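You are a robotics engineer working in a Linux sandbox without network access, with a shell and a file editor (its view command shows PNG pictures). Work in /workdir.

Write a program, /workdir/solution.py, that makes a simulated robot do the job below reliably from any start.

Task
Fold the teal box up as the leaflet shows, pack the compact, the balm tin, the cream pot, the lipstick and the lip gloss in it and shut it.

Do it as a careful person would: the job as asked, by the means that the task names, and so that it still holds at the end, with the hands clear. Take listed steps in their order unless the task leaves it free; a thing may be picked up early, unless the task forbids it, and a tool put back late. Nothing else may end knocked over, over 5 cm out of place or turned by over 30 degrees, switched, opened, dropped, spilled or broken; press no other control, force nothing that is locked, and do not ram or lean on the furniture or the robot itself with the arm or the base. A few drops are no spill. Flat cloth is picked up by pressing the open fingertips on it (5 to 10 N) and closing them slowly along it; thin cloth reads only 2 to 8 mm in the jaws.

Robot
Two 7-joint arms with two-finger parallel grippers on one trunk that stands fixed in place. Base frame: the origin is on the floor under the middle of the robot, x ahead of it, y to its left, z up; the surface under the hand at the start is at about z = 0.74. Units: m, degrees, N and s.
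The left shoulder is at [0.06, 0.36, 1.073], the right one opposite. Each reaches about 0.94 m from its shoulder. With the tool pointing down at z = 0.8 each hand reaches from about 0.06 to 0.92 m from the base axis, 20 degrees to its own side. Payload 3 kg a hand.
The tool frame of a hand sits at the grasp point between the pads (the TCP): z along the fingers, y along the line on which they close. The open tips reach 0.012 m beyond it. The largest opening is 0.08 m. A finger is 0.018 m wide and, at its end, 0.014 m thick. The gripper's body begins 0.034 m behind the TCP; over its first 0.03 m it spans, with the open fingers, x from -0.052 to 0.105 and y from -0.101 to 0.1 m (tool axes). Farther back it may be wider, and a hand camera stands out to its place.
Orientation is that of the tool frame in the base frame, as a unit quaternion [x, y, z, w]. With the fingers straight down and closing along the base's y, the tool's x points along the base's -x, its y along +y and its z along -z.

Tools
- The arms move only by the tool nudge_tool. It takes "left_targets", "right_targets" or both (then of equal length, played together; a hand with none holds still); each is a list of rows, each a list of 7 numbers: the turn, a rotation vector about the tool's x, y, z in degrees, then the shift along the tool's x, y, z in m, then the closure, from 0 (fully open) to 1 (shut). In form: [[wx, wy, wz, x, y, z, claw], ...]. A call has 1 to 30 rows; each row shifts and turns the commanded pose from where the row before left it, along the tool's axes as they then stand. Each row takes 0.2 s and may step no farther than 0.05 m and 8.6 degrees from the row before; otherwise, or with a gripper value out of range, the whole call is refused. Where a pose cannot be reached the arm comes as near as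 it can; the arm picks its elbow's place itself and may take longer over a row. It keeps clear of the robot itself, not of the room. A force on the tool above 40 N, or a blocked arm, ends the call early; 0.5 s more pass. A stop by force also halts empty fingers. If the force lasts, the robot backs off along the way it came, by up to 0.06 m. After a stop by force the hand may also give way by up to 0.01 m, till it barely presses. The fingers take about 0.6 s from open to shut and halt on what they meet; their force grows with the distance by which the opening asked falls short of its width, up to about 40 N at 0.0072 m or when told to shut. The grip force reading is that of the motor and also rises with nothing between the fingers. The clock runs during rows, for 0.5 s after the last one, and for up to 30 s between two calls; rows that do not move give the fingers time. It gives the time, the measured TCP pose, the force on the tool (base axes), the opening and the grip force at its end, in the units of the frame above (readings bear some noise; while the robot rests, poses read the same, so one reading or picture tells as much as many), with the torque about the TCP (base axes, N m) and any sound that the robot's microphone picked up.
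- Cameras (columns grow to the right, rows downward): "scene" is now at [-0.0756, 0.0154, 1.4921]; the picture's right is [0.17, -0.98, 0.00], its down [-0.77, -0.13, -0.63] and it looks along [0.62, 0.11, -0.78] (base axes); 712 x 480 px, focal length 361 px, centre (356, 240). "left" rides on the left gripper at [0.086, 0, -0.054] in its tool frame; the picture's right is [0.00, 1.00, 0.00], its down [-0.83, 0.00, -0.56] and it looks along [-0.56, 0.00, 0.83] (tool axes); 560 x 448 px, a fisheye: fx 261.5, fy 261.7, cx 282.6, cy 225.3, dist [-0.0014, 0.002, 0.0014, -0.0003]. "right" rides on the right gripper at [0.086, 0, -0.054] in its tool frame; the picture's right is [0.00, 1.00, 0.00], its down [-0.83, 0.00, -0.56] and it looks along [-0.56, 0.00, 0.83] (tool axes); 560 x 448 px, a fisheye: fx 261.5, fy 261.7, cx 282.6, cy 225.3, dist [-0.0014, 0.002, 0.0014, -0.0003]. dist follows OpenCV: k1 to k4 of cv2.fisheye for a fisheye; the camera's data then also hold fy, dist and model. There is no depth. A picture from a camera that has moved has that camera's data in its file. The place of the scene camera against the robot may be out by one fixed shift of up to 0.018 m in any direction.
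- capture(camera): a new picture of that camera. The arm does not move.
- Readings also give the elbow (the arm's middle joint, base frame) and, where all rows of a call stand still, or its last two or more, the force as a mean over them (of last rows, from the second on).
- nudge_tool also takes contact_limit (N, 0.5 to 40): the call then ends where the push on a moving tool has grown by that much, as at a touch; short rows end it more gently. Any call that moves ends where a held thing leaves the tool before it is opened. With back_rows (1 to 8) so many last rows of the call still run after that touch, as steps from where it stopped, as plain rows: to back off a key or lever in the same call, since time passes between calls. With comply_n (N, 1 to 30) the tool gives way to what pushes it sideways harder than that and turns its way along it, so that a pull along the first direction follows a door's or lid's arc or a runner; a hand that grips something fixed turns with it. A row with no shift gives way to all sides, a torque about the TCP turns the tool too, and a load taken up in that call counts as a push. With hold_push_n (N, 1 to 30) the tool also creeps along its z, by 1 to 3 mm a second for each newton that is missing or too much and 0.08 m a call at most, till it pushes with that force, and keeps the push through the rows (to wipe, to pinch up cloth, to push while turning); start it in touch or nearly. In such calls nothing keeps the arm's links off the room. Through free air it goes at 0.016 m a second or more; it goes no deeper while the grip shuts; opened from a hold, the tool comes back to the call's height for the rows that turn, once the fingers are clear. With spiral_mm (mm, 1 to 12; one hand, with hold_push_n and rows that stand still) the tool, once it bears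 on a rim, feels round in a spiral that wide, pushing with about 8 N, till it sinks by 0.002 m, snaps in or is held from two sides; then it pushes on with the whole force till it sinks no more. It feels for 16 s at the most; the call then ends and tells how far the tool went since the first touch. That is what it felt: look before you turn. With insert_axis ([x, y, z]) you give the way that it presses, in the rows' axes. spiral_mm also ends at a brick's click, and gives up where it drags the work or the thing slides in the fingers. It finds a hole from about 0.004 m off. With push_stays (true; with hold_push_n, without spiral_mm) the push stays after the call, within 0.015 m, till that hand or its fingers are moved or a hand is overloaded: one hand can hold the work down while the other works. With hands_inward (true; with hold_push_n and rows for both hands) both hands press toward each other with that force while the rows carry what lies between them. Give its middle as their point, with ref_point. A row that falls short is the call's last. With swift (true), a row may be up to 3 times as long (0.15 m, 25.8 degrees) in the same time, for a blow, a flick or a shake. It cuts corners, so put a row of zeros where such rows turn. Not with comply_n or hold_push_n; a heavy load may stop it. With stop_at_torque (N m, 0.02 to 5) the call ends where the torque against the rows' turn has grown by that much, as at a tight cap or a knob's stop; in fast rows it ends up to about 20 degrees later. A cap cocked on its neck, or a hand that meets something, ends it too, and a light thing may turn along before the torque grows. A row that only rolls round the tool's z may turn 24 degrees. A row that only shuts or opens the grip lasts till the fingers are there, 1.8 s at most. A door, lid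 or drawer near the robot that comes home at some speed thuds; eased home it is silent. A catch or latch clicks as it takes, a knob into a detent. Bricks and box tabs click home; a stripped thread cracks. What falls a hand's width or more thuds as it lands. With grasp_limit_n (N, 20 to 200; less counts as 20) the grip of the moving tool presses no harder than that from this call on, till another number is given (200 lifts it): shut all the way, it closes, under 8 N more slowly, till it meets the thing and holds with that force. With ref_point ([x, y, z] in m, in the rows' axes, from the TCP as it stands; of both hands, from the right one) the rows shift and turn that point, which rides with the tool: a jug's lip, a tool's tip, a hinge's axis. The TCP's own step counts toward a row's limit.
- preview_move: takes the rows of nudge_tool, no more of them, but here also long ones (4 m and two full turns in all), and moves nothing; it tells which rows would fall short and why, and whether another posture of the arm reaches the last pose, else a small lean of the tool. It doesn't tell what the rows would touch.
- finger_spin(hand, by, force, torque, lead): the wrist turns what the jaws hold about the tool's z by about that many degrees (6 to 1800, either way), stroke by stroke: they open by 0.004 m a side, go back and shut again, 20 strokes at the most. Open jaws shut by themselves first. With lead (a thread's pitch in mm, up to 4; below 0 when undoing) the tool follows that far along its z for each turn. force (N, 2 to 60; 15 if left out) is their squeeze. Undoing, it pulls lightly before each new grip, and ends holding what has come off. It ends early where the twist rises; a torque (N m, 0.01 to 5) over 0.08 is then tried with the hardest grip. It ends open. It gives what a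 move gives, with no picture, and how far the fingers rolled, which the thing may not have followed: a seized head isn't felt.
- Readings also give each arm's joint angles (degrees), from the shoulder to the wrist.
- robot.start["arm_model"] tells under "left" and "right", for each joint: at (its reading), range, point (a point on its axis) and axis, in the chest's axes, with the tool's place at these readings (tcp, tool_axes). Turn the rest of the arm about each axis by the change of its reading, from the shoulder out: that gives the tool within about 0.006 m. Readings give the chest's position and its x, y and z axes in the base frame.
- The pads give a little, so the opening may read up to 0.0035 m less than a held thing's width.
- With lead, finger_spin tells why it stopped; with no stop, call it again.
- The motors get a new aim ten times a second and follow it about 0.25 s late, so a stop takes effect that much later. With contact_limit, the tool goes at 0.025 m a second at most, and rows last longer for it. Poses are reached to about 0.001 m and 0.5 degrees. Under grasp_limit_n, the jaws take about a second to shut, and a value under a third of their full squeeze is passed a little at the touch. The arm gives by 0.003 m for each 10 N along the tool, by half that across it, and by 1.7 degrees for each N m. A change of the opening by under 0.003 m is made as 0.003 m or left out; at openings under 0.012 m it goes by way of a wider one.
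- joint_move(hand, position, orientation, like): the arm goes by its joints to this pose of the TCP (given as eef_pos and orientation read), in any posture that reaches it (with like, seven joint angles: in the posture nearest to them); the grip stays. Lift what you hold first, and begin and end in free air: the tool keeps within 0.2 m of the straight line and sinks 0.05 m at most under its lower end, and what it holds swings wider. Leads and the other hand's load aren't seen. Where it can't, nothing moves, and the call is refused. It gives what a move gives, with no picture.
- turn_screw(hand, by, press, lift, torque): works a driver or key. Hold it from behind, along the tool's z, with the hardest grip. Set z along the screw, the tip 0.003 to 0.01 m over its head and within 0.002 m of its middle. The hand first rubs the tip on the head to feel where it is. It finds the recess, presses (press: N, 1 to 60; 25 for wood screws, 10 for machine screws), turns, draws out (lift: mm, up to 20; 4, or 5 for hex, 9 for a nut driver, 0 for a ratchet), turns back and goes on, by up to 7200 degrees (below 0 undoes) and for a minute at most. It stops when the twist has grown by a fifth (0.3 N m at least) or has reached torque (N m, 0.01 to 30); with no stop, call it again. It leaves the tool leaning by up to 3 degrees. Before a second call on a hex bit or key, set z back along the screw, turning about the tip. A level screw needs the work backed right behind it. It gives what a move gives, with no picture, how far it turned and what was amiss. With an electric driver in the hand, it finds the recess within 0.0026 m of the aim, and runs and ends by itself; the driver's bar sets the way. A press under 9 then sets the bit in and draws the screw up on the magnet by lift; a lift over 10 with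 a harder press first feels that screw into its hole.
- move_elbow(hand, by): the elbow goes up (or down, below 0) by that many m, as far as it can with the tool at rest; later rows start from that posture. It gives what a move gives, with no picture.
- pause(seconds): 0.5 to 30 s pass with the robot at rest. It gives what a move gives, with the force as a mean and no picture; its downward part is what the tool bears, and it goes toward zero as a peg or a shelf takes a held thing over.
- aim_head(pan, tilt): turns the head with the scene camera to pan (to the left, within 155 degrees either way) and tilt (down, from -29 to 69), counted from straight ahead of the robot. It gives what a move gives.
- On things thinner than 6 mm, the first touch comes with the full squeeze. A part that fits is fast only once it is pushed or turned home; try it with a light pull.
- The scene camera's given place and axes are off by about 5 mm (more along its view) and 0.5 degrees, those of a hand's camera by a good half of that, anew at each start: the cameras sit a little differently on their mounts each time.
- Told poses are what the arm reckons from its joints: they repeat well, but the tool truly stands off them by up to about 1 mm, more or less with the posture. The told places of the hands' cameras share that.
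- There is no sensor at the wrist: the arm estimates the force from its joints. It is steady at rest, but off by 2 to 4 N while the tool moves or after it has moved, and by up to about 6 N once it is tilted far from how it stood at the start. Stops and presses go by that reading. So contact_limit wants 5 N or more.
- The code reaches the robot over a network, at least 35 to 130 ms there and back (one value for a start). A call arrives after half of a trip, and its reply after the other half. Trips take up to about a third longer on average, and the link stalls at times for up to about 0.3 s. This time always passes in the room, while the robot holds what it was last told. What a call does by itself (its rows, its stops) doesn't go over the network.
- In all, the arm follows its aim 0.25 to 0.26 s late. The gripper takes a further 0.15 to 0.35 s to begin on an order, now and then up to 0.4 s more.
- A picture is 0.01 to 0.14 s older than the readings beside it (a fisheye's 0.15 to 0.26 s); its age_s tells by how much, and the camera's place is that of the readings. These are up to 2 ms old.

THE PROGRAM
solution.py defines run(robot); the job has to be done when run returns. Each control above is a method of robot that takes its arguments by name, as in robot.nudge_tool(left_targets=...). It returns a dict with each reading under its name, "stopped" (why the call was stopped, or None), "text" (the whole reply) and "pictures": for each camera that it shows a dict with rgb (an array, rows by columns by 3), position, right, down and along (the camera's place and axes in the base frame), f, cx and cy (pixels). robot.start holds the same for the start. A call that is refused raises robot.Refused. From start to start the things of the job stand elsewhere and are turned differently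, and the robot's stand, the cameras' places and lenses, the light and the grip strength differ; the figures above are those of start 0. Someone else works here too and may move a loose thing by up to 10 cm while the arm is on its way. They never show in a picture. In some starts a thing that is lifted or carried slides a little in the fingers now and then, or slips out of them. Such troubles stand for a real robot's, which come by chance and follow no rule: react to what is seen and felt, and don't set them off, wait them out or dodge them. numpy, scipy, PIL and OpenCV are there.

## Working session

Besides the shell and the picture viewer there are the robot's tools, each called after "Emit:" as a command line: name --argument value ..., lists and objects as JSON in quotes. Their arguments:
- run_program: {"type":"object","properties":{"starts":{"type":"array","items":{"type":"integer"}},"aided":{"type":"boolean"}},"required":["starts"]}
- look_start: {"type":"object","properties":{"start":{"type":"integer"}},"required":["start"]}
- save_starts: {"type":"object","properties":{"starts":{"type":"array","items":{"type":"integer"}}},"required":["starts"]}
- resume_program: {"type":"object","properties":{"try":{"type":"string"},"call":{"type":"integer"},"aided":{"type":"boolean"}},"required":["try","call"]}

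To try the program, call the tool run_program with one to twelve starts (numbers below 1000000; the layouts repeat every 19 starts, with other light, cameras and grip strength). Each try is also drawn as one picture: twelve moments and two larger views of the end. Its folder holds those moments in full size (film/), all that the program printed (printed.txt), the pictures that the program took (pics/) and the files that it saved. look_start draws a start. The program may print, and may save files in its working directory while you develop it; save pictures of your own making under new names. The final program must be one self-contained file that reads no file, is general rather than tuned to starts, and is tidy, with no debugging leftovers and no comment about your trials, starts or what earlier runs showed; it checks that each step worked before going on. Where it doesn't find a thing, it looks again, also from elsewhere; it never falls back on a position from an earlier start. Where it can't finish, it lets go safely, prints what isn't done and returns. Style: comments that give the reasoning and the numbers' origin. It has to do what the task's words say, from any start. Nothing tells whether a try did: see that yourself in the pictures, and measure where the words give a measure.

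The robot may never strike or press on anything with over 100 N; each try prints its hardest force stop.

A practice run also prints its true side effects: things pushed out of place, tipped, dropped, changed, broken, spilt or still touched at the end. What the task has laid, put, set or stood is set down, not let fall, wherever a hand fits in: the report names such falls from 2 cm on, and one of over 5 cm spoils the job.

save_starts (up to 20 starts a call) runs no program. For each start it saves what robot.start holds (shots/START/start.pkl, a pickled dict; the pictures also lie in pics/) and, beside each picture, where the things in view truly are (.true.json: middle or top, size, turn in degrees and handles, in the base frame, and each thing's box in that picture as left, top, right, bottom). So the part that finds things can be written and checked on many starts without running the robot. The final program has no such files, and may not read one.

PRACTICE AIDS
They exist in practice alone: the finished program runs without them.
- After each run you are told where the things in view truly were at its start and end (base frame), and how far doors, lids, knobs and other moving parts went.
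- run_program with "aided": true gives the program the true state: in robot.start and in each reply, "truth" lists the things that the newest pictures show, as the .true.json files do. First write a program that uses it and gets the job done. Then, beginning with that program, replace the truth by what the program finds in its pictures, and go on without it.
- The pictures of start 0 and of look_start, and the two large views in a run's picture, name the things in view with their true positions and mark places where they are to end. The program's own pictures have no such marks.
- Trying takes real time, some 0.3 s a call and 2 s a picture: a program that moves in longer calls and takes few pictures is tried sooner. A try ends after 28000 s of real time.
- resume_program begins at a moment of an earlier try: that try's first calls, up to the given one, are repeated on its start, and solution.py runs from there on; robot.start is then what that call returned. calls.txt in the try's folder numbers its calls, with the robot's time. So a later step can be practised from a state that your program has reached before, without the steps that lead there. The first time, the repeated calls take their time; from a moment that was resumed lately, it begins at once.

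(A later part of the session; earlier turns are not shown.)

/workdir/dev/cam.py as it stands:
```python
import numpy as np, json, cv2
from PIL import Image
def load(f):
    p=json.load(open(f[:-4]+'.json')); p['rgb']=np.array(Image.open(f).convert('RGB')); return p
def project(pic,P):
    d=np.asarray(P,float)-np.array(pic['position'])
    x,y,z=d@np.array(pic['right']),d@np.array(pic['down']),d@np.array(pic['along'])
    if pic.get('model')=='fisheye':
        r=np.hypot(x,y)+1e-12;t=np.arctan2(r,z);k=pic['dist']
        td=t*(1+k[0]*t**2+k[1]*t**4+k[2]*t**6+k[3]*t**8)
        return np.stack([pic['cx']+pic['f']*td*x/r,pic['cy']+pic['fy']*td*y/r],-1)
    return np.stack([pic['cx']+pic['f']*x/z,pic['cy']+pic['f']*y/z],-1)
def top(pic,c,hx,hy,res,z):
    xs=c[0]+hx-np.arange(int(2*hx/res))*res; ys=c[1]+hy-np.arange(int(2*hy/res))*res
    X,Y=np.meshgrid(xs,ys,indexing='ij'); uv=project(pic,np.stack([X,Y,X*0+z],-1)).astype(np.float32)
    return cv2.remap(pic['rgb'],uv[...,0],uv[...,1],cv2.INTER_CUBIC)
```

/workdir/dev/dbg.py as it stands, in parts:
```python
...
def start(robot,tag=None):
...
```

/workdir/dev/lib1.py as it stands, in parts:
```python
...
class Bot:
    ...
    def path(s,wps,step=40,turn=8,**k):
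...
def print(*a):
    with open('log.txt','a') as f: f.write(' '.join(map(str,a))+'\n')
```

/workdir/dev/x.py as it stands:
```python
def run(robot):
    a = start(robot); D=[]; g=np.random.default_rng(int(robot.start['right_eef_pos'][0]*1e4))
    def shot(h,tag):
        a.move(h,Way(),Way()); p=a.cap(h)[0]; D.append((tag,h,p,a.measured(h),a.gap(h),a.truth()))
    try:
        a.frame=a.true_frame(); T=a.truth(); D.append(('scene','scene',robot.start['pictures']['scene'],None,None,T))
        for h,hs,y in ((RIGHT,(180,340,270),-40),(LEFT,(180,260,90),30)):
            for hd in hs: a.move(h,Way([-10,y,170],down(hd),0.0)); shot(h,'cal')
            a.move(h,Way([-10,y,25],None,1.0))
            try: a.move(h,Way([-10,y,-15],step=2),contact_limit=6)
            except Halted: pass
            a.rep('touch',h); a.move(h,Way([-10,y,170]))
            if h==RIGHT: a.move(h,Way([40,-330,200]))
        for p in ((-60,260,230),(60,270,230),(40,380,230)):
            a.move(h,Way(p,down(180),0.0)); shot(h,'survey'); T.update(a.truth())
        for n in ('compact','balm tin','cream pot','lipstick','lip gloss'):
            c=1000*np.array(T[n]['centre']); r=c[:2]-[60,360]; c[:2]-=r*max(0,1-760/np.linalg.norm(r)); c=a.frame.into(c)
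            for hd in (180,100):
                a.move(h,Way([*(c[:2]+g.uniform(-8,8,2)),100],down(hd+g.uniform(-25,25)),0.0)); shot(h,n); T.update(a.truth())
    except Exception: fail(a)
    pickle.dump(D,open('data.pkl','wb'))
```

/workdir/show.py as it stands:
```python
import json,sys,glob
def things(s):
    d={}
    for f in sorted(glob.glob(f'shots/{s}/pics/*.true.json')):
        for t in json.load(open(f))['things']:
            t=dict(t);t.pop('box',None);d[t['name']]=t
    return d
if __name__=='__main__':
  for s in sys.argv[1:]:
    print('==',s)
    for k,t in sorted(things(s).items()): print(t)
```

```bash
cd /workdir; cat dev/kin.py; cat dev/lay.py; cat dev/crop.py; cat dev/pack_opt.py
```

```text
import numpy as np, pickle, sys
sys.path.insert(0,'/workdir/dev')
from arms import *
from scipy.optimize import least_squares
AM=pickle.load(open('/workdir/shots/0/start.pkl','rb'))['arm_model']
def fk(h,q):
    m=AM[h]; M=np.eye(3); t=np.array([0,0,1.073]); pts=[]; axs=[]
    for a,p,d in zip(m['axis'],m['point'],np.array(q)-m['at']):
        a=np.array(a)/np.linalg.norm(a); Rj=cv2.Rodrigues(a*np.radians(d))[0]; p=np.array(p)
        pts.append(t+M@p); axs.append(M@a); t=t+M@(p-Rj@p); M=M@Rj
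    T=M@np.array(m['tool_axes']).T
    return 1000*(t+M@np.array(m['tcp']))+12*T[:,2],T,1000*np.array(pts),np.array(axs)
def ik(h,tip,M,mg=1):
    m=AM[h]; lo,hi=np.array(m['range']).T; best=None
    for d7 in (0,-100,100):
        q0=np.array([20,20,5,120,0,40,d7],float)
        def f(q):
            a,B,_,_=fk(h,q); return np.r_[a-tip,(B-M).ravel()*200,(q[2]-10)*0.005]
        r=least_squares(f,q0,bounds=(lo+mg,hi-mg),max_nfev=40); e=np.linalg.norm(r.fun[:-1])
        if best is None or e<best[0]: best=(e,r.x)
        if e<0.5: break
    return best
def spheres(h,q):
    tip,T,P,A=fk(h,q); S=[]
    inward=np.sign(fk(h,AM[h]['at'])[3][5][1])*(1 if h==RIGHT else -1)*A[5]
    w=P[5]; f=A[4]*np.sign(A[4]@(w-P[3]))
    for s,b,r in ((30,0,50),(82,0,50),(0,220,55),(52,180,40),(80,140,30),(85,110,30),(90,80,30),(95,50,30),(-9,0,50)): S.append((w+s*inward-b*f,r,'link5'))
    for k in np.linspace(0,1,5): S.append((P[1]+(P[3]-P[1])*k,75,'upper'))
    for z in (760,850,950): S.append((np.r_[P[1][:2],z],85,'base'))
    zz=-(w-tip)@T[:,2]
    for z in (zz+35,zz,zz-35,zz-70): S.append((tip-z*T[:,2],46,'link6'))
    for y in np.linspace(-81,81,9):
        for z in (66,83,100): S.append((tip+T@vec(0,y,-z),22,'hand'))
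    for z in (70,84): S.append((tip+T@vec(-38,0,-z),19,'block'))
    for x,z,r in ((92,77,20),(65,90,12),(45,98,12)): S.append((tip+T@vec(x,0,-z),r,'cam'))
    for z,r in ((10,12),(32,22)): S.append((tip-z*T[:,2],r,'finger'))
    return S
def clear(ql,qr):
    a,b=spheres(LEFT,ql),spheres(RIGHT,qr)
    D=np.linalg.norm(np.array([s[0] for s in a])[:,None]-np.array([s[0] for s in b]),axis=2)-np.array([s[1] for s in a])[:,None]-np.array([s[1] for s in b])
    i,j=np.unravel_index(D.argmin(),D.shape); return int(D.min()),a[i][2],b[j][2]
BOXES=[(400,-224),(465,-274),(465,-74),(540,-274),(580,-174),(560,-74)]
def check(tag,l,r,boxes=BOXES):
    out=[]
    for b in boxes:
        o=vec(*b,748); el,ql=ik(LEFT,o+l[0],l[1]); er,qr=ik(RIGHT,o+r[0],r[1]); c=clear(ql,qr)
        out.append(f"{c[0]}:{c[1]}/{c[2]}"+(f" L!{el:.0f}" if el>1 else '')+(f" R!{er:.0f}" if er>1 else '')+(f" q3={qr[2]:.0f}" if abs(qr[2]-10)>10 else ''))
    print(tag,' | '.join(out))
if __name__=='__main__':
    print(AM[RIGHT]['range'],AM[LEFT]['range'])
    print(clear([48.8, 19.7, 8.0, 123.0, 5.8, 41.9, 52.2],[8.2, 9.7, 2.5, 146.9, -2.5, 20.6, -77.2]),clear([36.7, 33.2, 2.7, 98.0, 4.1, 55.1, 35.6],[-1.2, 36.5, 14.1, 102.3, -14.1, 40.0, -68.5]),clear([31.5, 47.5, 20.9, 107.3, -6.8, 12.9, -38.0],[3.8, 18.3, 5.3, 147.4, 29.0, 14.3, -19.0]))
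    check('near lift',((-165,50,0),down(90,3)),((30,-112,0),down(180,8)))
    check('near hi',((-135,50,90),down(90,3)),((30,-112,0),down(180,8)))
    check('near held',((-79,50,24),down(90,3)),((30,-112,0),down(180,8)))
    check('far held',((-30,112,0),down(180,8)),((79,-50,24),down(270,-3)))
    check('far held2',((-30,112,0),down(180,0)),((79,-50,24),down(270,-3,-12)))
    check('roll',((-30,60,20),down(180)),((101,-35,18),down(270,0,-10)))
    check('roll',((-30,60,20),down(180)),((101,-45,18),down(270,0,-20)))
import sys; sys.path.insert(0,'/workdir')
from show import things
import numpy as np, pickle
for s in range(19):
    T=things(s); b=T['teal box']; c=np.array(b['centre']); a=np.radians(b['yaw']-180); B=np.array([[np.cos(a),-np.sin(a)],[np.sin(a),np.cos(a)]])
    f=lambda n: (B.T@(np.array(T[n]['centre'])-c)[:2]*1000).round().astype(int).tolist() if n in T else None
    st=pickle.load(open(f'/workdir/shots/{s}/start.pkl','rb'))
    print(s,c.tolist(),b['yaw']%360-180,'brd',f('kit board'),*[str(f(n)).replace(' ','') for n in ('compact','balm tin','cream pot','lipstick','lip gloss')],[k for k in T if not k.startswith('teal box') and k not in ('compact','balm tin','cream pot','lipstick','lip gloss','kit board')], np.round(st['right_eef_pos'],2),np.round(st['left_eef_pos'],2))
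import sys
from PIL import Image
# usage: crop.py cols scale x0,y0,x1,y1 files...
cols,sc=int(sys.argv[1]),float(sys.argv[2]); b=tuple(map(int,sys.argv[3].split(',')))
ims=[Image.open(f).convert('RGB').crop(b).resize((int((b[2]-b[0])*sc),int((b[3]-b[1])*sc)),Image.BICUBIC) for f in sys.argv[4:]]
w,h=ims[0].size; W=Image.new('RGB',(w*cols,h*((len(ims)+cols-1)//cols)))
for i,im in enumerate(ims): W.paste(im,(w*(i%cols),h*(i//cols)))
W.save('/workdir/m.png')
import numpy as np, sys
from scipy.optimize import minimize
from multiprocessing import Pool
# item: (half along closing, half across, radius)
IT={'compact':(27,27,0),'tin':(0,0,25),'pot':(0,0,22),'stick':(10.5,37,0),'gloss':(9,48,0)}
def rect(c,a,hu,hv,r=0):
    u=np.array([np.cos(a),np.sin(a)]); v=np.array([-u[1],u[0]])
    return (c,u,v,hu,hv,r,c+np.array([[1,1],[1,-1],[-1,-1],[-1,1]])*[hu,hv]@np.array([u,v]))
def sd(R,P):
    d=np.abs((P-R[0])@np.array([R[1],R[2]]).T)-[R[3],R[4]]
    return np.linalg.norm(np.maximum(d,0),axis=1)+np.minimum(d.max(1),0)
def dist(A,B):
    sep=max(abs((A[0]-B[0])@n)-sum(R[3]*abs(R[1]@n)+R[4]*abs(R[2]@n) for R in (A,B)) for n in (A[1],A[2],B[1],B[2]))
    return (min(sd(A,B[6]).min(),sd(B,A[6]).min()) if sep>0 else sep)-A[5]-B[5]
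EARS=[rect(np.array([s*72,-75.]),0,28,4) for s in (1,-1)]
def margins(p,order):
    out=[]; done=[]
    for k,n in enumerate(order):
        c=p[3*k:3*k+2]; a=p[3*k+2]/40; hu,hv,r=IT[n]; R=rect(c,a,hu,hv,r); w=hu+r
        out+=[*(90-np.abs(R[6][:,0])-r),*(65-R[6][:,1]-r),*(R[6][:,1]-r+71)]
        for s in (1,-1):
            F=rect(c+s*R[1]*(w+8.5),a,8.5,9); G=rect(c+s*R[1]*(w+14.5),a,14.5,10.5)
            out+=[dist(F,D) for D in done]+[*(100-np.abs(G[6][:,0])),*(69.4-G[6][:,1]),*(F[6][:,1]+80)]+[dist(G,E) for E in EARS]
        S=rect(c,a,101,20); out+=[*(S[6][:,1]+135)]
        out+=[dist(R,D) for D in done]; done.append(R)
    return np.array(out)
def go(arg):
    seed,order=arg; g=np.random.default_rng(seed)
    p=np.r_[np.c_[g.uniform(-60,60,5),g.uniform(-45,45,5),g.uniform(0,125,5)].ravel(),0]
    r=minimize(lambda p:-p[-1],p,jac=lambda p:-np.eye(16)[-1],constraints={'type':'ineq','fun':lambda p:margins(p,order)-p[-1]},method='SLSQP',options={'maxiter':40})
    return margins(r.x,order).min(),r.x
if __name__=='__main__':
    order=list(IT)
    with Pool() as P: res=sorted(P.map(go,[(s,order) for s in range(160)]),key=lambda t:-t[0])
    for m,x in res[:8]: print(round(m,1),[(round(x[3*k]),round(x[3*k+1]),round(np.degrees(x[3*k+2]/40))%180) for k in range(5)])
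```

```bash
cd /workdir && cat > dev/showdata.py <<'E'
import pickle,sys,numpy as np,cv2
D=pickle.load(open(f'runs/037_start{sys.argv[1]}/data.pkl','rb'))
ims=[cv2.resize(D[i][2]['rgb'],(560,448)) for i in map(int,sys.argv[2].split(','))]
while len(ims)%3: ims.append(ims[0]*0)
cv2.imwrite('m.png',np.vstack([np.hstack(ims[i:i+3]) for i in range(0,len(ims),3)])[...,::-1])
E
python dev/showdata.py 21 0,1,2,3,4,5,6,7,8
```

```text
(no output)
```

View /workdir/m.png

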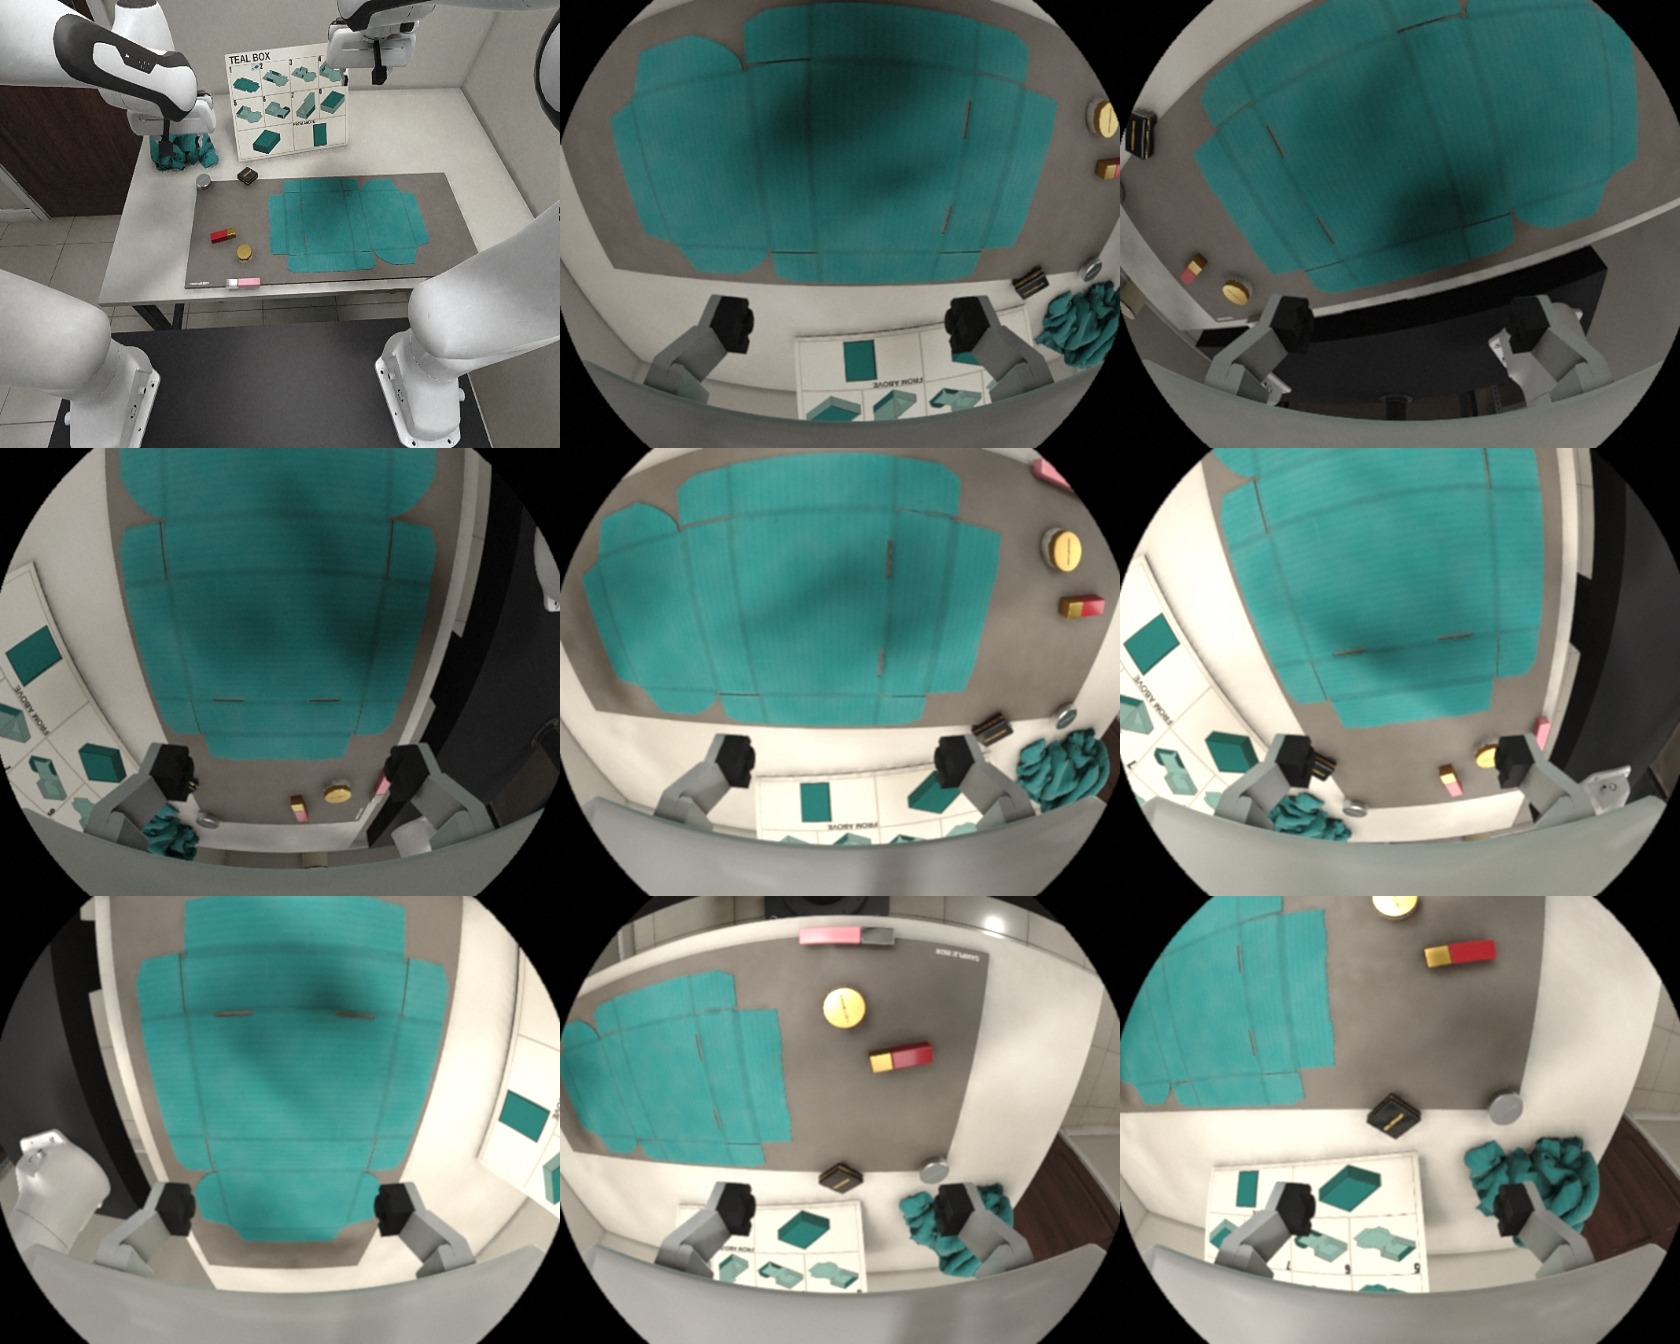

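```bash
cd /workdir && python dev/lay.py | cut -c1-170; cat show.py | head -30; ls runs/037_start21; cat runs/035_start6/log.txt | tail -42 | cut -c1-230
```

```text
0 [0.538, -0.044, 0.749] 0.0 brd [-8, -11] [-36,365] [58,318] [60,403] [-8,228] [-147,213] [] [ 0.59 -0.03  1.05] [0.38 0.37 1.04]
1 [0.588, -0.044, 0.749] 0.0 brd [-8, -11] [126,237] [59,343] [-47,388] [-5,260] [-131,301] [] [ 0.6  -0.12  1.  ] [0.49 0.49 1.06]
2 [0.438, -0.194, 0.749] 0.0 brd [-8, -11] [169,255] [150,406] [-98,259] [-40,326] [-177,261] ['flat box leaflet'] [ 0.61 -0.22  1.03] [0.5  0.27 1.09]
3 [0.483, -0.13, 0.749] 1.0 brd [-8, -11] [166,249] [175,398] [29,390] [99,240] [-136,247] ['flat box leaflet'] [ 0.58 -0.14  0.99] [0.47 0.34 1.01]
4 [0.488, -0.144, 0.749] 0.0 brd [-8, -11] [-8,350] [122,366] [175,271] [-20,263] [-155,246] ['flat box leaflet', 'teal t-shirt'] [ 0.6  -0.18  1.05] [0.55 0.37 1.02]
5 [0.391, -0.217, 0.749] 2.0 brd [39, 11] [126,243] [-5,272] [84,393] [238,401] [-75,400] ['teal t-shirt', 'flat box leaflet'] [ 0.58 -0.26  1.02] [0.62 0.31 1.  ]
6 [0.638, -0.144, 0.749] 0.0 brd [-8, -11] [96,251] [212,319] [6,332] [133,410] [-129,365] [] [ 0.66 -0.15  1.08] [0.56 0.4  0.98]
7 [0.438, -0.144, 0.749] 0.0 brd [-8, -11] [117,404] [-12,357] [154,250] [-27,236] [-128,315] ['flat box leaflet'] [ 0.62 -0.12  1.08] [0.44 0.28 1.03]
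8 [0.488, -0.094, 0.749] 0.0 brd [-8, -11] [-37,388] [104,287] [216,285] [-10,233] [-148,200] [] [ 0.51 -0.09  1.04] [0.45 0.28 1.04]
9 [0.488, -0.044, 0.749] 0.0 brd [-8, -11] [-32,397] [-44,286] [128,228] [-17,207] [-138,247] [] [ 0.56 -0.02  0.99] [0.53 0.41 1.08]
10 [0.488, -0.244, 0.749] 0.0 brd [-8, -11] [-11,273] [134,380] [211,281] [-49,384] [-123,319] ['teal t-shirt'] [ 0.53 -0.28  1.08] [0.57 0.22 1.04]
11 [0.485, -0.183, 0.749] -1.0 brd [-8, -11] [144,398] [54,376] [102,217] [-66,229] [-121,348] ['flat box leaflet'] [ 0.56 -0.15  1.02] [0.52 0.33 1.  ]
12 [0.538, -0.244, 0.749] 0.0 brd [-8, -11] [85,377] [12,410] [-14,227] [-28,317] [-167,311] ['flat box leaflet'] [ 0.63 -0.25  1.03] [0.58 0.26 1.02]
13 [0.507, -0.12, 0.749] 11.0 brd [25, 10] [94,326] [262,388] [173,415] [227,282] [-40,380] [] [ 0.48 -0.06  1.02] [0.48 0.36 1.02]
14 [0.489, -0.077, 0.749] 0.0 brd [-8, -11] [-45,368] [34,380] [126,288] [64,217] [-126,259] ['teal t-shirt'] [ 0.41 -0.05  1.06] [0.5  0.39 0.99]
15 [0.634, -0.166, 0.749] -12.0 brd [-17, 59] [-76,453] [-60,234] [23,372] [145,373] [-180,194] [] [ 0.61 -0.19  0.98] [0.45 0.26 1.  ]
16 [0.635, -0.137, 0.749] 0.0 brd [-7, -12] [25,313] [138,404] [173,267] [-92,281] [-127,377] [] [ 0.66 -0.11  1.04] [0.55 0.4  1.05]
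17 [0.638, -0.144, 0.749] 0.0 brd [-8, -11] [-29,392] [184,291] [48,371] [26,264] [-177,268] [] [ 0.64 -0.24  1.05] [0.47 0.32 1.01]
18 [0.638, -0.144, 0.749] 0.0 brd [-8, -11] [124,236] [125,419] [183,324] [-39,367] [-147,348] ['flat box leaflet'] [ 0.67 -0.19  1.03] [0.57 0.34 1.04]
import json,sys,glob
def things(s):
    d={}
    for f in sorted(glob.glob(f'shots/{s}/pics/*.true.json')):
        for t in json.load(open(f))['things']:
            t=dict(t);t.pop('box',None);d[t['name']]=t
    return d
if __name__=='__main__':
  for s in sys.argv[1:]:
    print('==',s)
    for k,t in sorted(things(s).items()): print(t)
calls.txt
data.pkl
film
film.png
log.txt
pics
printed.txt
solution.py
42 454s cream pot: l[118.3,286.4,6.9] F[0.8,-0.2,-0.7] g41.3 box[0.0,-1.0,1.0],0.0,0 fw=90 iw=90 lbe=85 lfe=90 llw=101 ls=89 l=-1 lf=53 rlw=102 wt=89
19.5
41.300000000000004 18.4
46 461s set: l[-43.9,37.7,9.4] F[0.1,-0.9,-0.5] g41.3 box[0.0,0.0,1.0],0.0,0 bw=31 fw=90 iw=90 lbe=85 lfe=90 ls=89 lf=53 rbe=85 rs=89 wt=89
[('cream pot', (array([-43.33549511,  37.51046339,  14.        ]), -34.0, array([44., 44., 24.]), 0))]
52 473s lipstick: l[243.0,369.4,6.3] F[0.9,-1.9,0.3] g20.6 box[0.0,0.0,1.0],0.0,0 bw=31 fw=90 lbe=85 lfe=90 llw=101 ls=89 l=-1 lf=53 rbe=85 rlw=102
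20.6
20.6 20.0
56 482s set: l[-54.3,-26.6,8.7] F[0.3,-0.9,-0.2] g20.6 box[0.0,0.0,1.0],0.0,0 bw=31 fw=90 iw=90 lbe=85 lfe=90 ls=89 l=-1 lf=53 rbe=85 rlw=102 rs=89 wt=89
[('lipstick', (array([-54.09400807, -26.90424299,  12.        ]), 80.0, array([74., 21., 21.]), 0))]
62 493s lip gloss: l[-17.5,314.8,7.3] F[1.0,-1.2,-0.6] g17.5 box[0.0,0.0,1.0],0.0,0 bw=31 fw=90 iw=90 lbe=85 lfe=90 llw=101 l=-1 lf=53 rlw=102 rs=89 wt=89
19.9
17.5 19.3
66 501s set: l[-5.8,-15.3,9.2] F[-0.6,-0.6,3.4] g17.5 box[0.0,0.0,1.0],0.0,0 bw=31 fw=90 iw=90 lbe=85 lfe=90 ls=89 lf=53 rbe=85 rs=89 wt=89
[('lip gloss', (array([ -6.47224334, -15.23515888,  11.        ]), 92.0, array([96., 18., 18.]), 0))]
MARK packed 69
72 519s 120: r[9.5,-20.5,159.1] F[0.6,-1.4,1.0] g0.0 l[-20.1,70.7,57.9] F[0.1,-1.4,5.6] g0.0 box[0.0,0.0,1.0],0.0,0 fw=90 iw=90 lfe=90 llw=101 l=29 lf=53 rlw=102 rs=89 wt=89
74 524s left off: r[9.6,-20.4,159.0] F[0.4,-0.2,0.1] g0.0 box[0.0,0.0,1.0],0.0,0 bw=90 lbe=90 llw=101 ls=89 l=29 lf=53 rbe=90 rlw=102 wt=89
75 525s 135: r[9.6,6.1,139.3] F[-0.6,-1.2,2.0] g0.0 box[0.0,0.0,1.0],0.0,0 bw=90 fw=90 iw=90 llw=101 ls=89 l=45 lf=53 rlw=102 wt=89
76 526s 150: r[9.1,26.1,113.1] F[1.2,-0.3,0.6] g0.0 box[0.0,0.0,1.0],0.0,0 fw=90 iw=90 lfe=90 llw=101 ls=89 l=60 lf=53 rlw=102 wt=89
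77 527s 165: r[9.3,38.3,83.2] F[-0.4,-1.3,1.7] g0.0 box[0.0,0.0,1.0],0.0,0 fw=90 iw=90 lfe=90 llw=101 ls=89 l=75 lf=53 rlw=102 wt=89
78 530s r70: r[9.5,-20.7,79.1] F[-0.3,2.0,1.4] g0.0 box[0.0,0.0,1.0],0.0,0 bw=87 lbe=89 llw=101 ls=89 l=70 lf=52 rbe=89 rlw=102 wt=89
79 534s at: l[-0.2,92.2,107.3] F[0.8,-0.6,-0.7] g0.0 box[0.0,0.0,1.0],0.0,0 bw=87 fw=90 iw=90 lbe=89 llw=101 l=69 lf=52 rlw=102 wt=89
80 534s t55: l[-0.5,88.5,97.1] F[1.1,-0.9,-0.8] g0.0 box[0.0,0.0,1.0],0.0,0 bw=87 fw=90 iw=90 lbe=89 llw=101 l=69 lf=52 rlw=102 wt=89
81 535s t70: l[-0.5,85.0,90.9] F[-0.3,-0.7,0.6] g0.0 box[0.0,0.0,1.0],0.0,0 bw=87 fw=90 iw=90 lbe=89 lfe=90 llw=101 l=70 lf=57 wt=89
82 536s t85: l[-0.4,79.4,85.9] F[1.1,0.5,-0.5] g0.0 box[0.0,0.0,1.0],0.0,0 bw=87 fw=90 iw=90 lbe=89 lfe=90 llw=101 l=70 lf=72 wt=89
83 537s t100: l[-0.3,71.9,82.7] F[0.6,0.2,0.5] g0.0 box[0.0,0.0,1.0],0.0,0 bw=86 fw=90 iw=90 lbe=89 lfe=90 llw=101 l=71 lf=88 wt=89
84 538s t112: l[-0.8,65.7,81.0] F[-0.1,1.2,0.6] g0.0 box[0.0,0.0,1.0],0.0,0 bw=86 fw=90 iw=90 lbe=89 lfe=90 llw=101 l=71 lf=102 wt=89
85 539s (22,111,31): l[-0.6,68.4,70.9] F[0.8,0.8,-0.6] g0.0 r[9.3,-18.6,74.6] F[0.9,-1.1,2.9] g0.0 box[0.0,0.0,1.0],0.0,0 bw=86 fw=90 iw=90 lbe=89 lfe=90 llw=101 l=76 lf=102 wt=89
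86 540s (19,109,32): l[-0.5,70.2,63.0] F[1.4,-0.3,-0.6] g0.0 r[9.6,-17.4,71.3] F[-0.4,-1.6,3.0] g0.0 box[0.0,0.0,1.0],0.0,0 bw=87 fw=90 iw=90 lbe=89 lfe=90 llw=101 l=79 lf=100 wt=89
87 541s (16,106,27): l[-0.6,72.7,60.7] F[0.8,-0.5,-0.6] g0.0 r[9.4,-16.2,67.4] F[0.2,-2.0,2.1] g0.0 box[0.0,0.0,1.0],0.0,0 bw=87 fw=90 iw=90 lbe=89 lfe=90 llw=101 l=82 lf=93 wt=89
88 541s (13,102,20): l[-0.7,74.7,60.7] F[0.7,-1.4,-1.3] g0.0 r[9.5,-15.3,64.5] F[0.6,-0.1,2.4] g0.0 box[0.0,0.0,1.0],0.0,0 bw=87 fw=90 iw=90 lbe=89 lfe=90 llw=101 l=86 lf=92 wt=89
89 542s (10,98,13): l[-0.9,75.7,60.8] F[0.9,-2.1,-1.4] g0.0 r[9.4,-14.1,60.2] F[0.5,0.6,2.3] g0.0 box[0.0,0.0,1.0],0.0,0 bw=88 fw=90 iw=90 lbe=90 lfe=90 llw=101 l=90 lf=89 wt=89
90 544s off: r[9.8,-14.0,60.0] F[-0.6,0.6,0.6] g0.0 box[0.0,0.0,1.0],0.0,0 bw=88 fw=90 iw=90 lbe=90 llw=101 ls=89 l=90 lf=89 wt=89
91 545s a6: r[9.7,-13.7,56.3] F[0.5,0.2,4.1] g0.0 box[0.0,0.0,1.0],0.0,0 bw=88 fw=90 iw=90 lbe=90 llw=101 ls=89 l=94 lf=86 wt=89
92 546s a2: r[9.4,-13.5,55.2] F[-2.4,0.0,14.7] g0.0 box[0.0,0.0,1.0],0.0,0 bw=88 fw=90 iw=91 lbe=90 llw=101 ls=90 l=95 lf=85 wt=89
93 547s a-1: r[9.5,-13.6,55.0] F[-4.6,-0.1,22.9] g0.0 box[0.0,0.0,1.0],0.0,0 bw=88 fw=90 iw=91 lbe=90 llw=101 ls=90 l=95 lf=85 wt=89
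94 548s a-4: r[9.6,-13.4,54.9] F[-8.0,-1.2,33.2] g0.0 box[0.0,0.0,1.0],0.0,0 bw=88 fw=90 iw=91 lbe=90 llw=101 ls=90 l=94 lf=85 wt=89
   ! 95 nudge_tool stopped in row 2 (right hand): the force on the tool passed its limit at 42 N (the readings are from after the stop); the commanded pose is now the measured one
FAIL Halted('stopped in row 2 (right hand): the force on the tool passed its limit at 42 N (the readings are from after the stop); the commanded pose is no [307, 125, 122]
95 549s fail: l[0.9,230.7,150.9] F[0.7,-1.6,-1.4] g0.0 r[10.8,-13.8,55.8] F[0.4,-0.5,2.2] g0.0 box[0.0,0.0,1.0],0.0,0 bw=88 fw=90 iw=91 lbe=90 llw=101 ls=90 l=95 lf=85 wt=89
[14.6, 9.1, 11.0, 133.5, -2.7, 37.8, -64.6] [-1.6, 25.1, 28.0, 134.8, 42.5, 15.8, -105.3]
```

```bash
cd /workdir && cat > dev/tops.py <<'E'
import sys; sys.path.insert(0,'/workdir'); sys.path.insert(0,'/workdir/dev')
from show import things
from cam import *
import pickle
ims=[]
for s in list(range(19))+[0]:
    st=pickle.load(open(f'shots/{s}/start.pkl','rb')); b=things(s)['kit board']['centre']
    c=(b[0]+0.1,b[1]+0.05); im=top(st['pictures']['scene'],c,0.36,0.56,0.0028,0.741).copy()
    for dx in (0.2,0.25,0.3):
        r=int((c[0]+0.36-(b[0]+0.008+dx))/0.0028); im[r,::4]=(255,0,0)
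    cv2.putText(im,f'{s} x{b[0]+.008:.2f} y{b[1]+.011:.2f}',(5,250),0,0.6,(255,255,0),2); ims.append(im)
cv2.imwrite('m.png',np.vstack([np.hstack(ims[i:i+4]) for i in range(0,20,4)])[...,::-1])
E
python dev/tops.py
```

```text
(no output)
```

View /workdir/m.png

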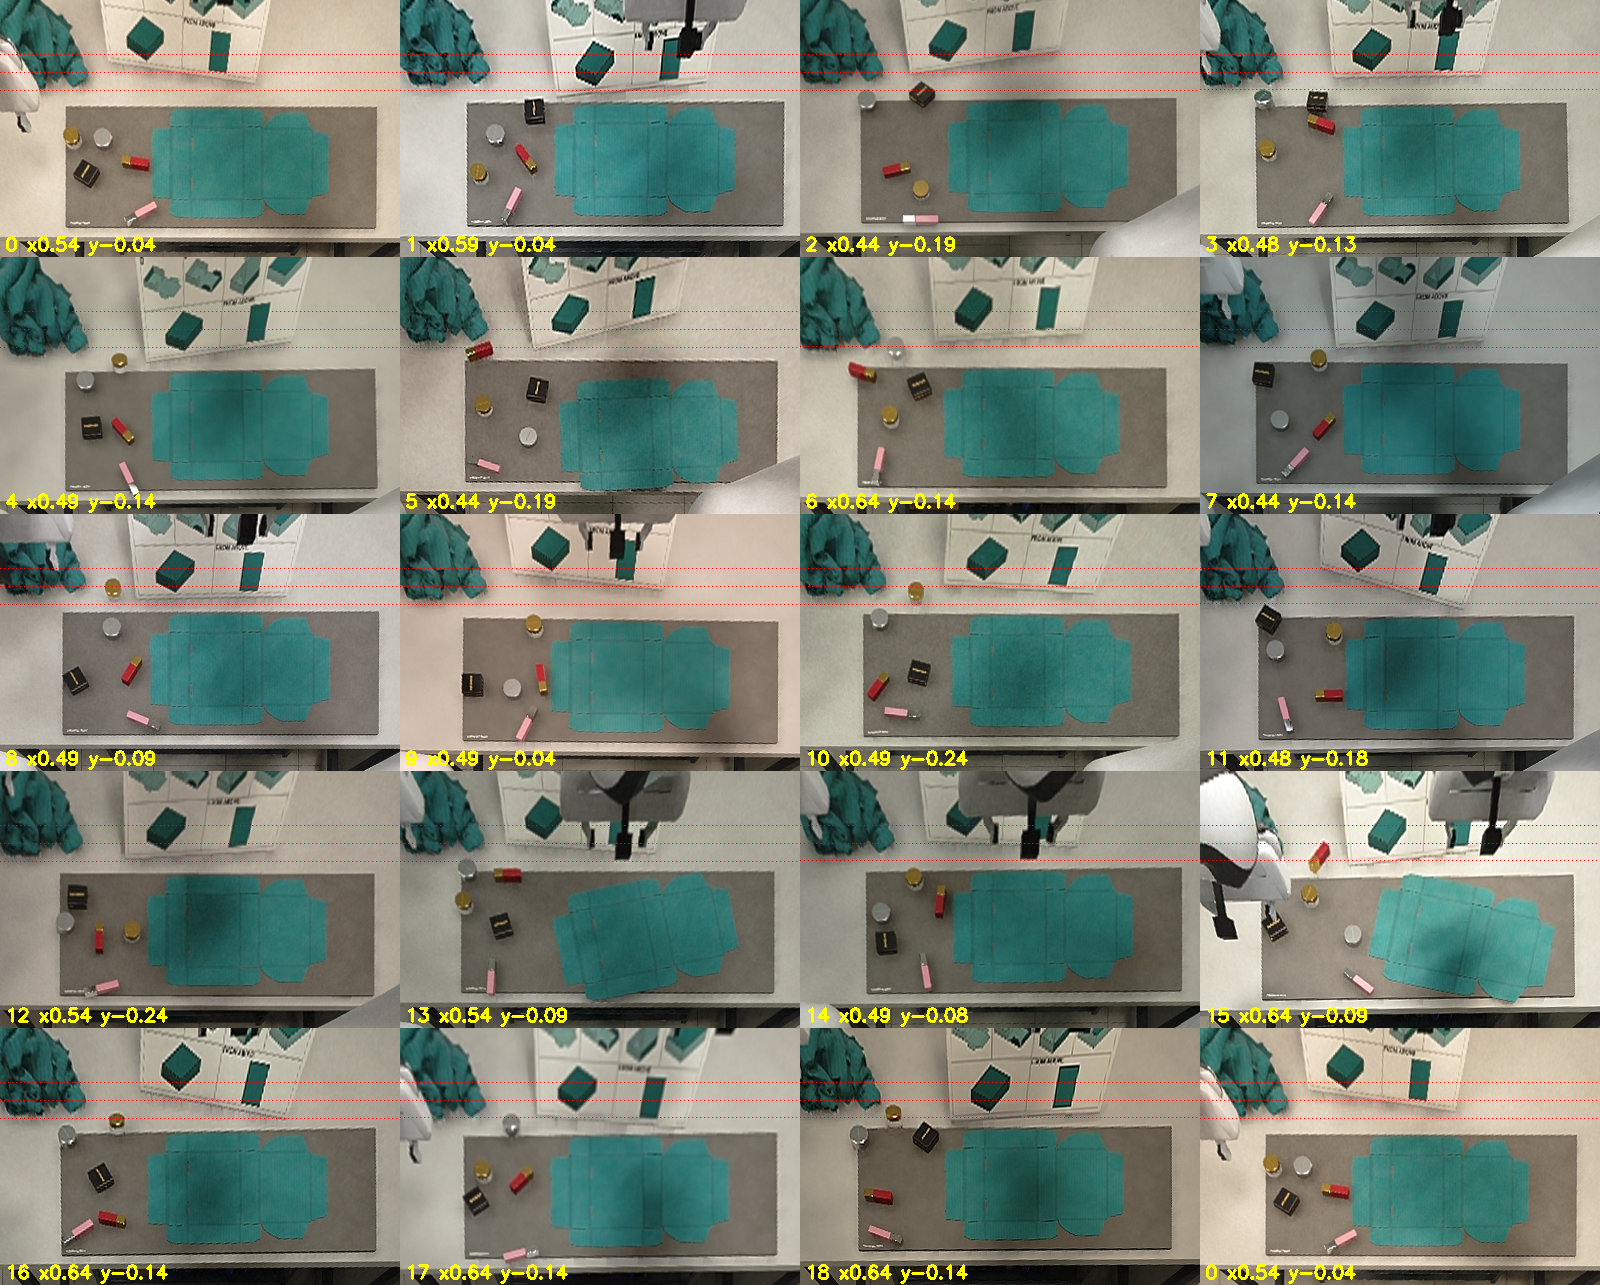

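```bash
cd /workdir && mkdir -p src
cat > /tmp/h.py <<'E'
import pickle,numpy as np,glob,cv2
for f in sorted(glob.glob('runs/037_*/data.pkl')):
    D=pickle.load(open(f,'rb')); out=f[9:16]
    for i in (0,1,4):
        im=cv2.GaussianBlur(D[i][2]['rgb'].astype(np.float32),(0,0),1); R,G,B=im.transpose(2,0,1); T=(G-R)/(G+R+10)
        m=cv2.erode((T>0.2).astype(np.uint8),np.ones((7,7)))>0; n=(cv2.erode((T<0.2).astype(np.uint8),np.ones((7,7)))>0)&(G>20)
        out+=f' | {np.percentile(T[m],[0.5,5,50]).round(2)} {np.percentile(T[n],[50,95,99.5]).round(2)}'
    print(out)
print({k:v for k,v in D[1][2].items() if k!='rgb'}); print(D[1][5]['teal box'], D[1][5].keys())
for s in range(19):
    im=cv2.GaussianBlur(pickle.load(open(f'shots/{s}/start.pkl','rb'))['pictures']['scene']['rgb'].astype(np.float32),(0,0),1); R,G,B=im.transpose(2,0,1); T=(G-R)/(G+R+10); print(np.median(T).round(2),end=' ')
E
python /tmp/h.py
```

```text
start21 | [0.29 0.33 0.4 ] [-0.01  0.01  0.05] | [0.27 0.33 0.4 ] [-0.02  0.02  0.1 ] | [0.25 0.32 0.39] [-0.02  0.    0.06]
start22 | [0.28 0.34 0.4 ] [-0.02 -0.01 -0.  ] | [0.27 0.34 0.41] [-0.02  0.01  0.1 ] | [0.28 0.37 0.43] [0.01 0.03 0.12]
start24 | [0.27 0.32 0.38] [-0.03 -0.01  0.01] | [0.26 0.31 0.38] [-0.03 -0.01  0.01] | [0.27 0.35 0.41] [-0.    0.03  0.11]
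start25 | [0.3  0.35 0.4 ] [-0.    0.01  0.03] | [0.28 0.34 0.42] [-0.01  0.02  0.11] | [0.27 0.35 0.42] [-0.01  0.02  0.12]
start27 | [0.28 0.34 0.42] [-0.    0.01  0.02] | [0.27 0.35 0.42] [-0.02 -0.    0.09] | [0.26 0.35 0.41] [-0.02  0.01  0.11]
start32 | [0.25 0.28 0.33] [-0.03 -0.01 -0.01] | [0.26 0.28 0.36] [-0.01  0.01  0.09] | [0.26 0.29 0.35] [-0.02  0.01  0.09]
start34 | [0.26 0.32 0.39] [-0.03 -0.02 -0.01] | [0.3  0.35 0.41] [-0.01  0.01  0.08] | [0.29 0.35 0.41] [-0.01  0.01  0.11]
start35 | [0.28 0.33 0.37] [-0.01  0.    0.02] | [0.27 0.32 0.39] [-0.02  0.02  0.1 ] | [0.26 0.33 0.39] [-0.    0.01  0.05]
start36 | [0.28 0.31 0.37] [-0.03 -0.01  0.01] | [0.27 0.31 0.39] [-0.03  0.    0.1 ] | [0.26 0.32 0.38] [-0.02  0.01  0.1 ]
start38 | [0.3  0.37 0.43] [0.   0.02 0.05] | [0.27 0.37 0.42] [-0.01  0.01  0.11] | [0.25 0.34 0.39] [-0.04 -0.02  0.04]
{'position': array([ 0.4413, -0.0843,  0.985 ]), 'right': array([-0.0012,  1.    ,  0.001 ]), 'down': array([8.274e-01, 5.000e-04, 5.616e-01]), 'along': array([ 0.5616,  0.0015, -0.8274]), 'f': 261.5, 'cx': 282.6, 'cy': 225.3, 'fy': 261.7, 'dist': array([-0.0014,  0.002 ,  0.0014, -0.0003]), 'model': 'fisheye', 'age_s': 0.224}
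{'name': 'teal box', 'centre': [0.538, -0.044, 0.749], 'size': [0.202, 0.149, 0.002], 'yaw': 180.0, 'tilt': 0, 'foot_top_z': [0.748, 0.75]} dict_keys(['teal box', 'compact', 'teal box inside', 'balm tin', 'cream pot', 'lipstick', 'lip gloss', 'kit board', 'teal box back wall', 'teal box right side', 'teal box right back ear', 'teal box front wall', 'teal box left side', 'teal box left back ear', 'teal box lid', 'teal box wall top'])
-0.04 -0.01 -0.02 -0.01 -0.02 -0.03 -0.02 0.02 -0.02 -0.05 -0.01 -0.01 -0.03 -0.0 -0.0 -0.01 -0.01 -0.01 -0.03 
```

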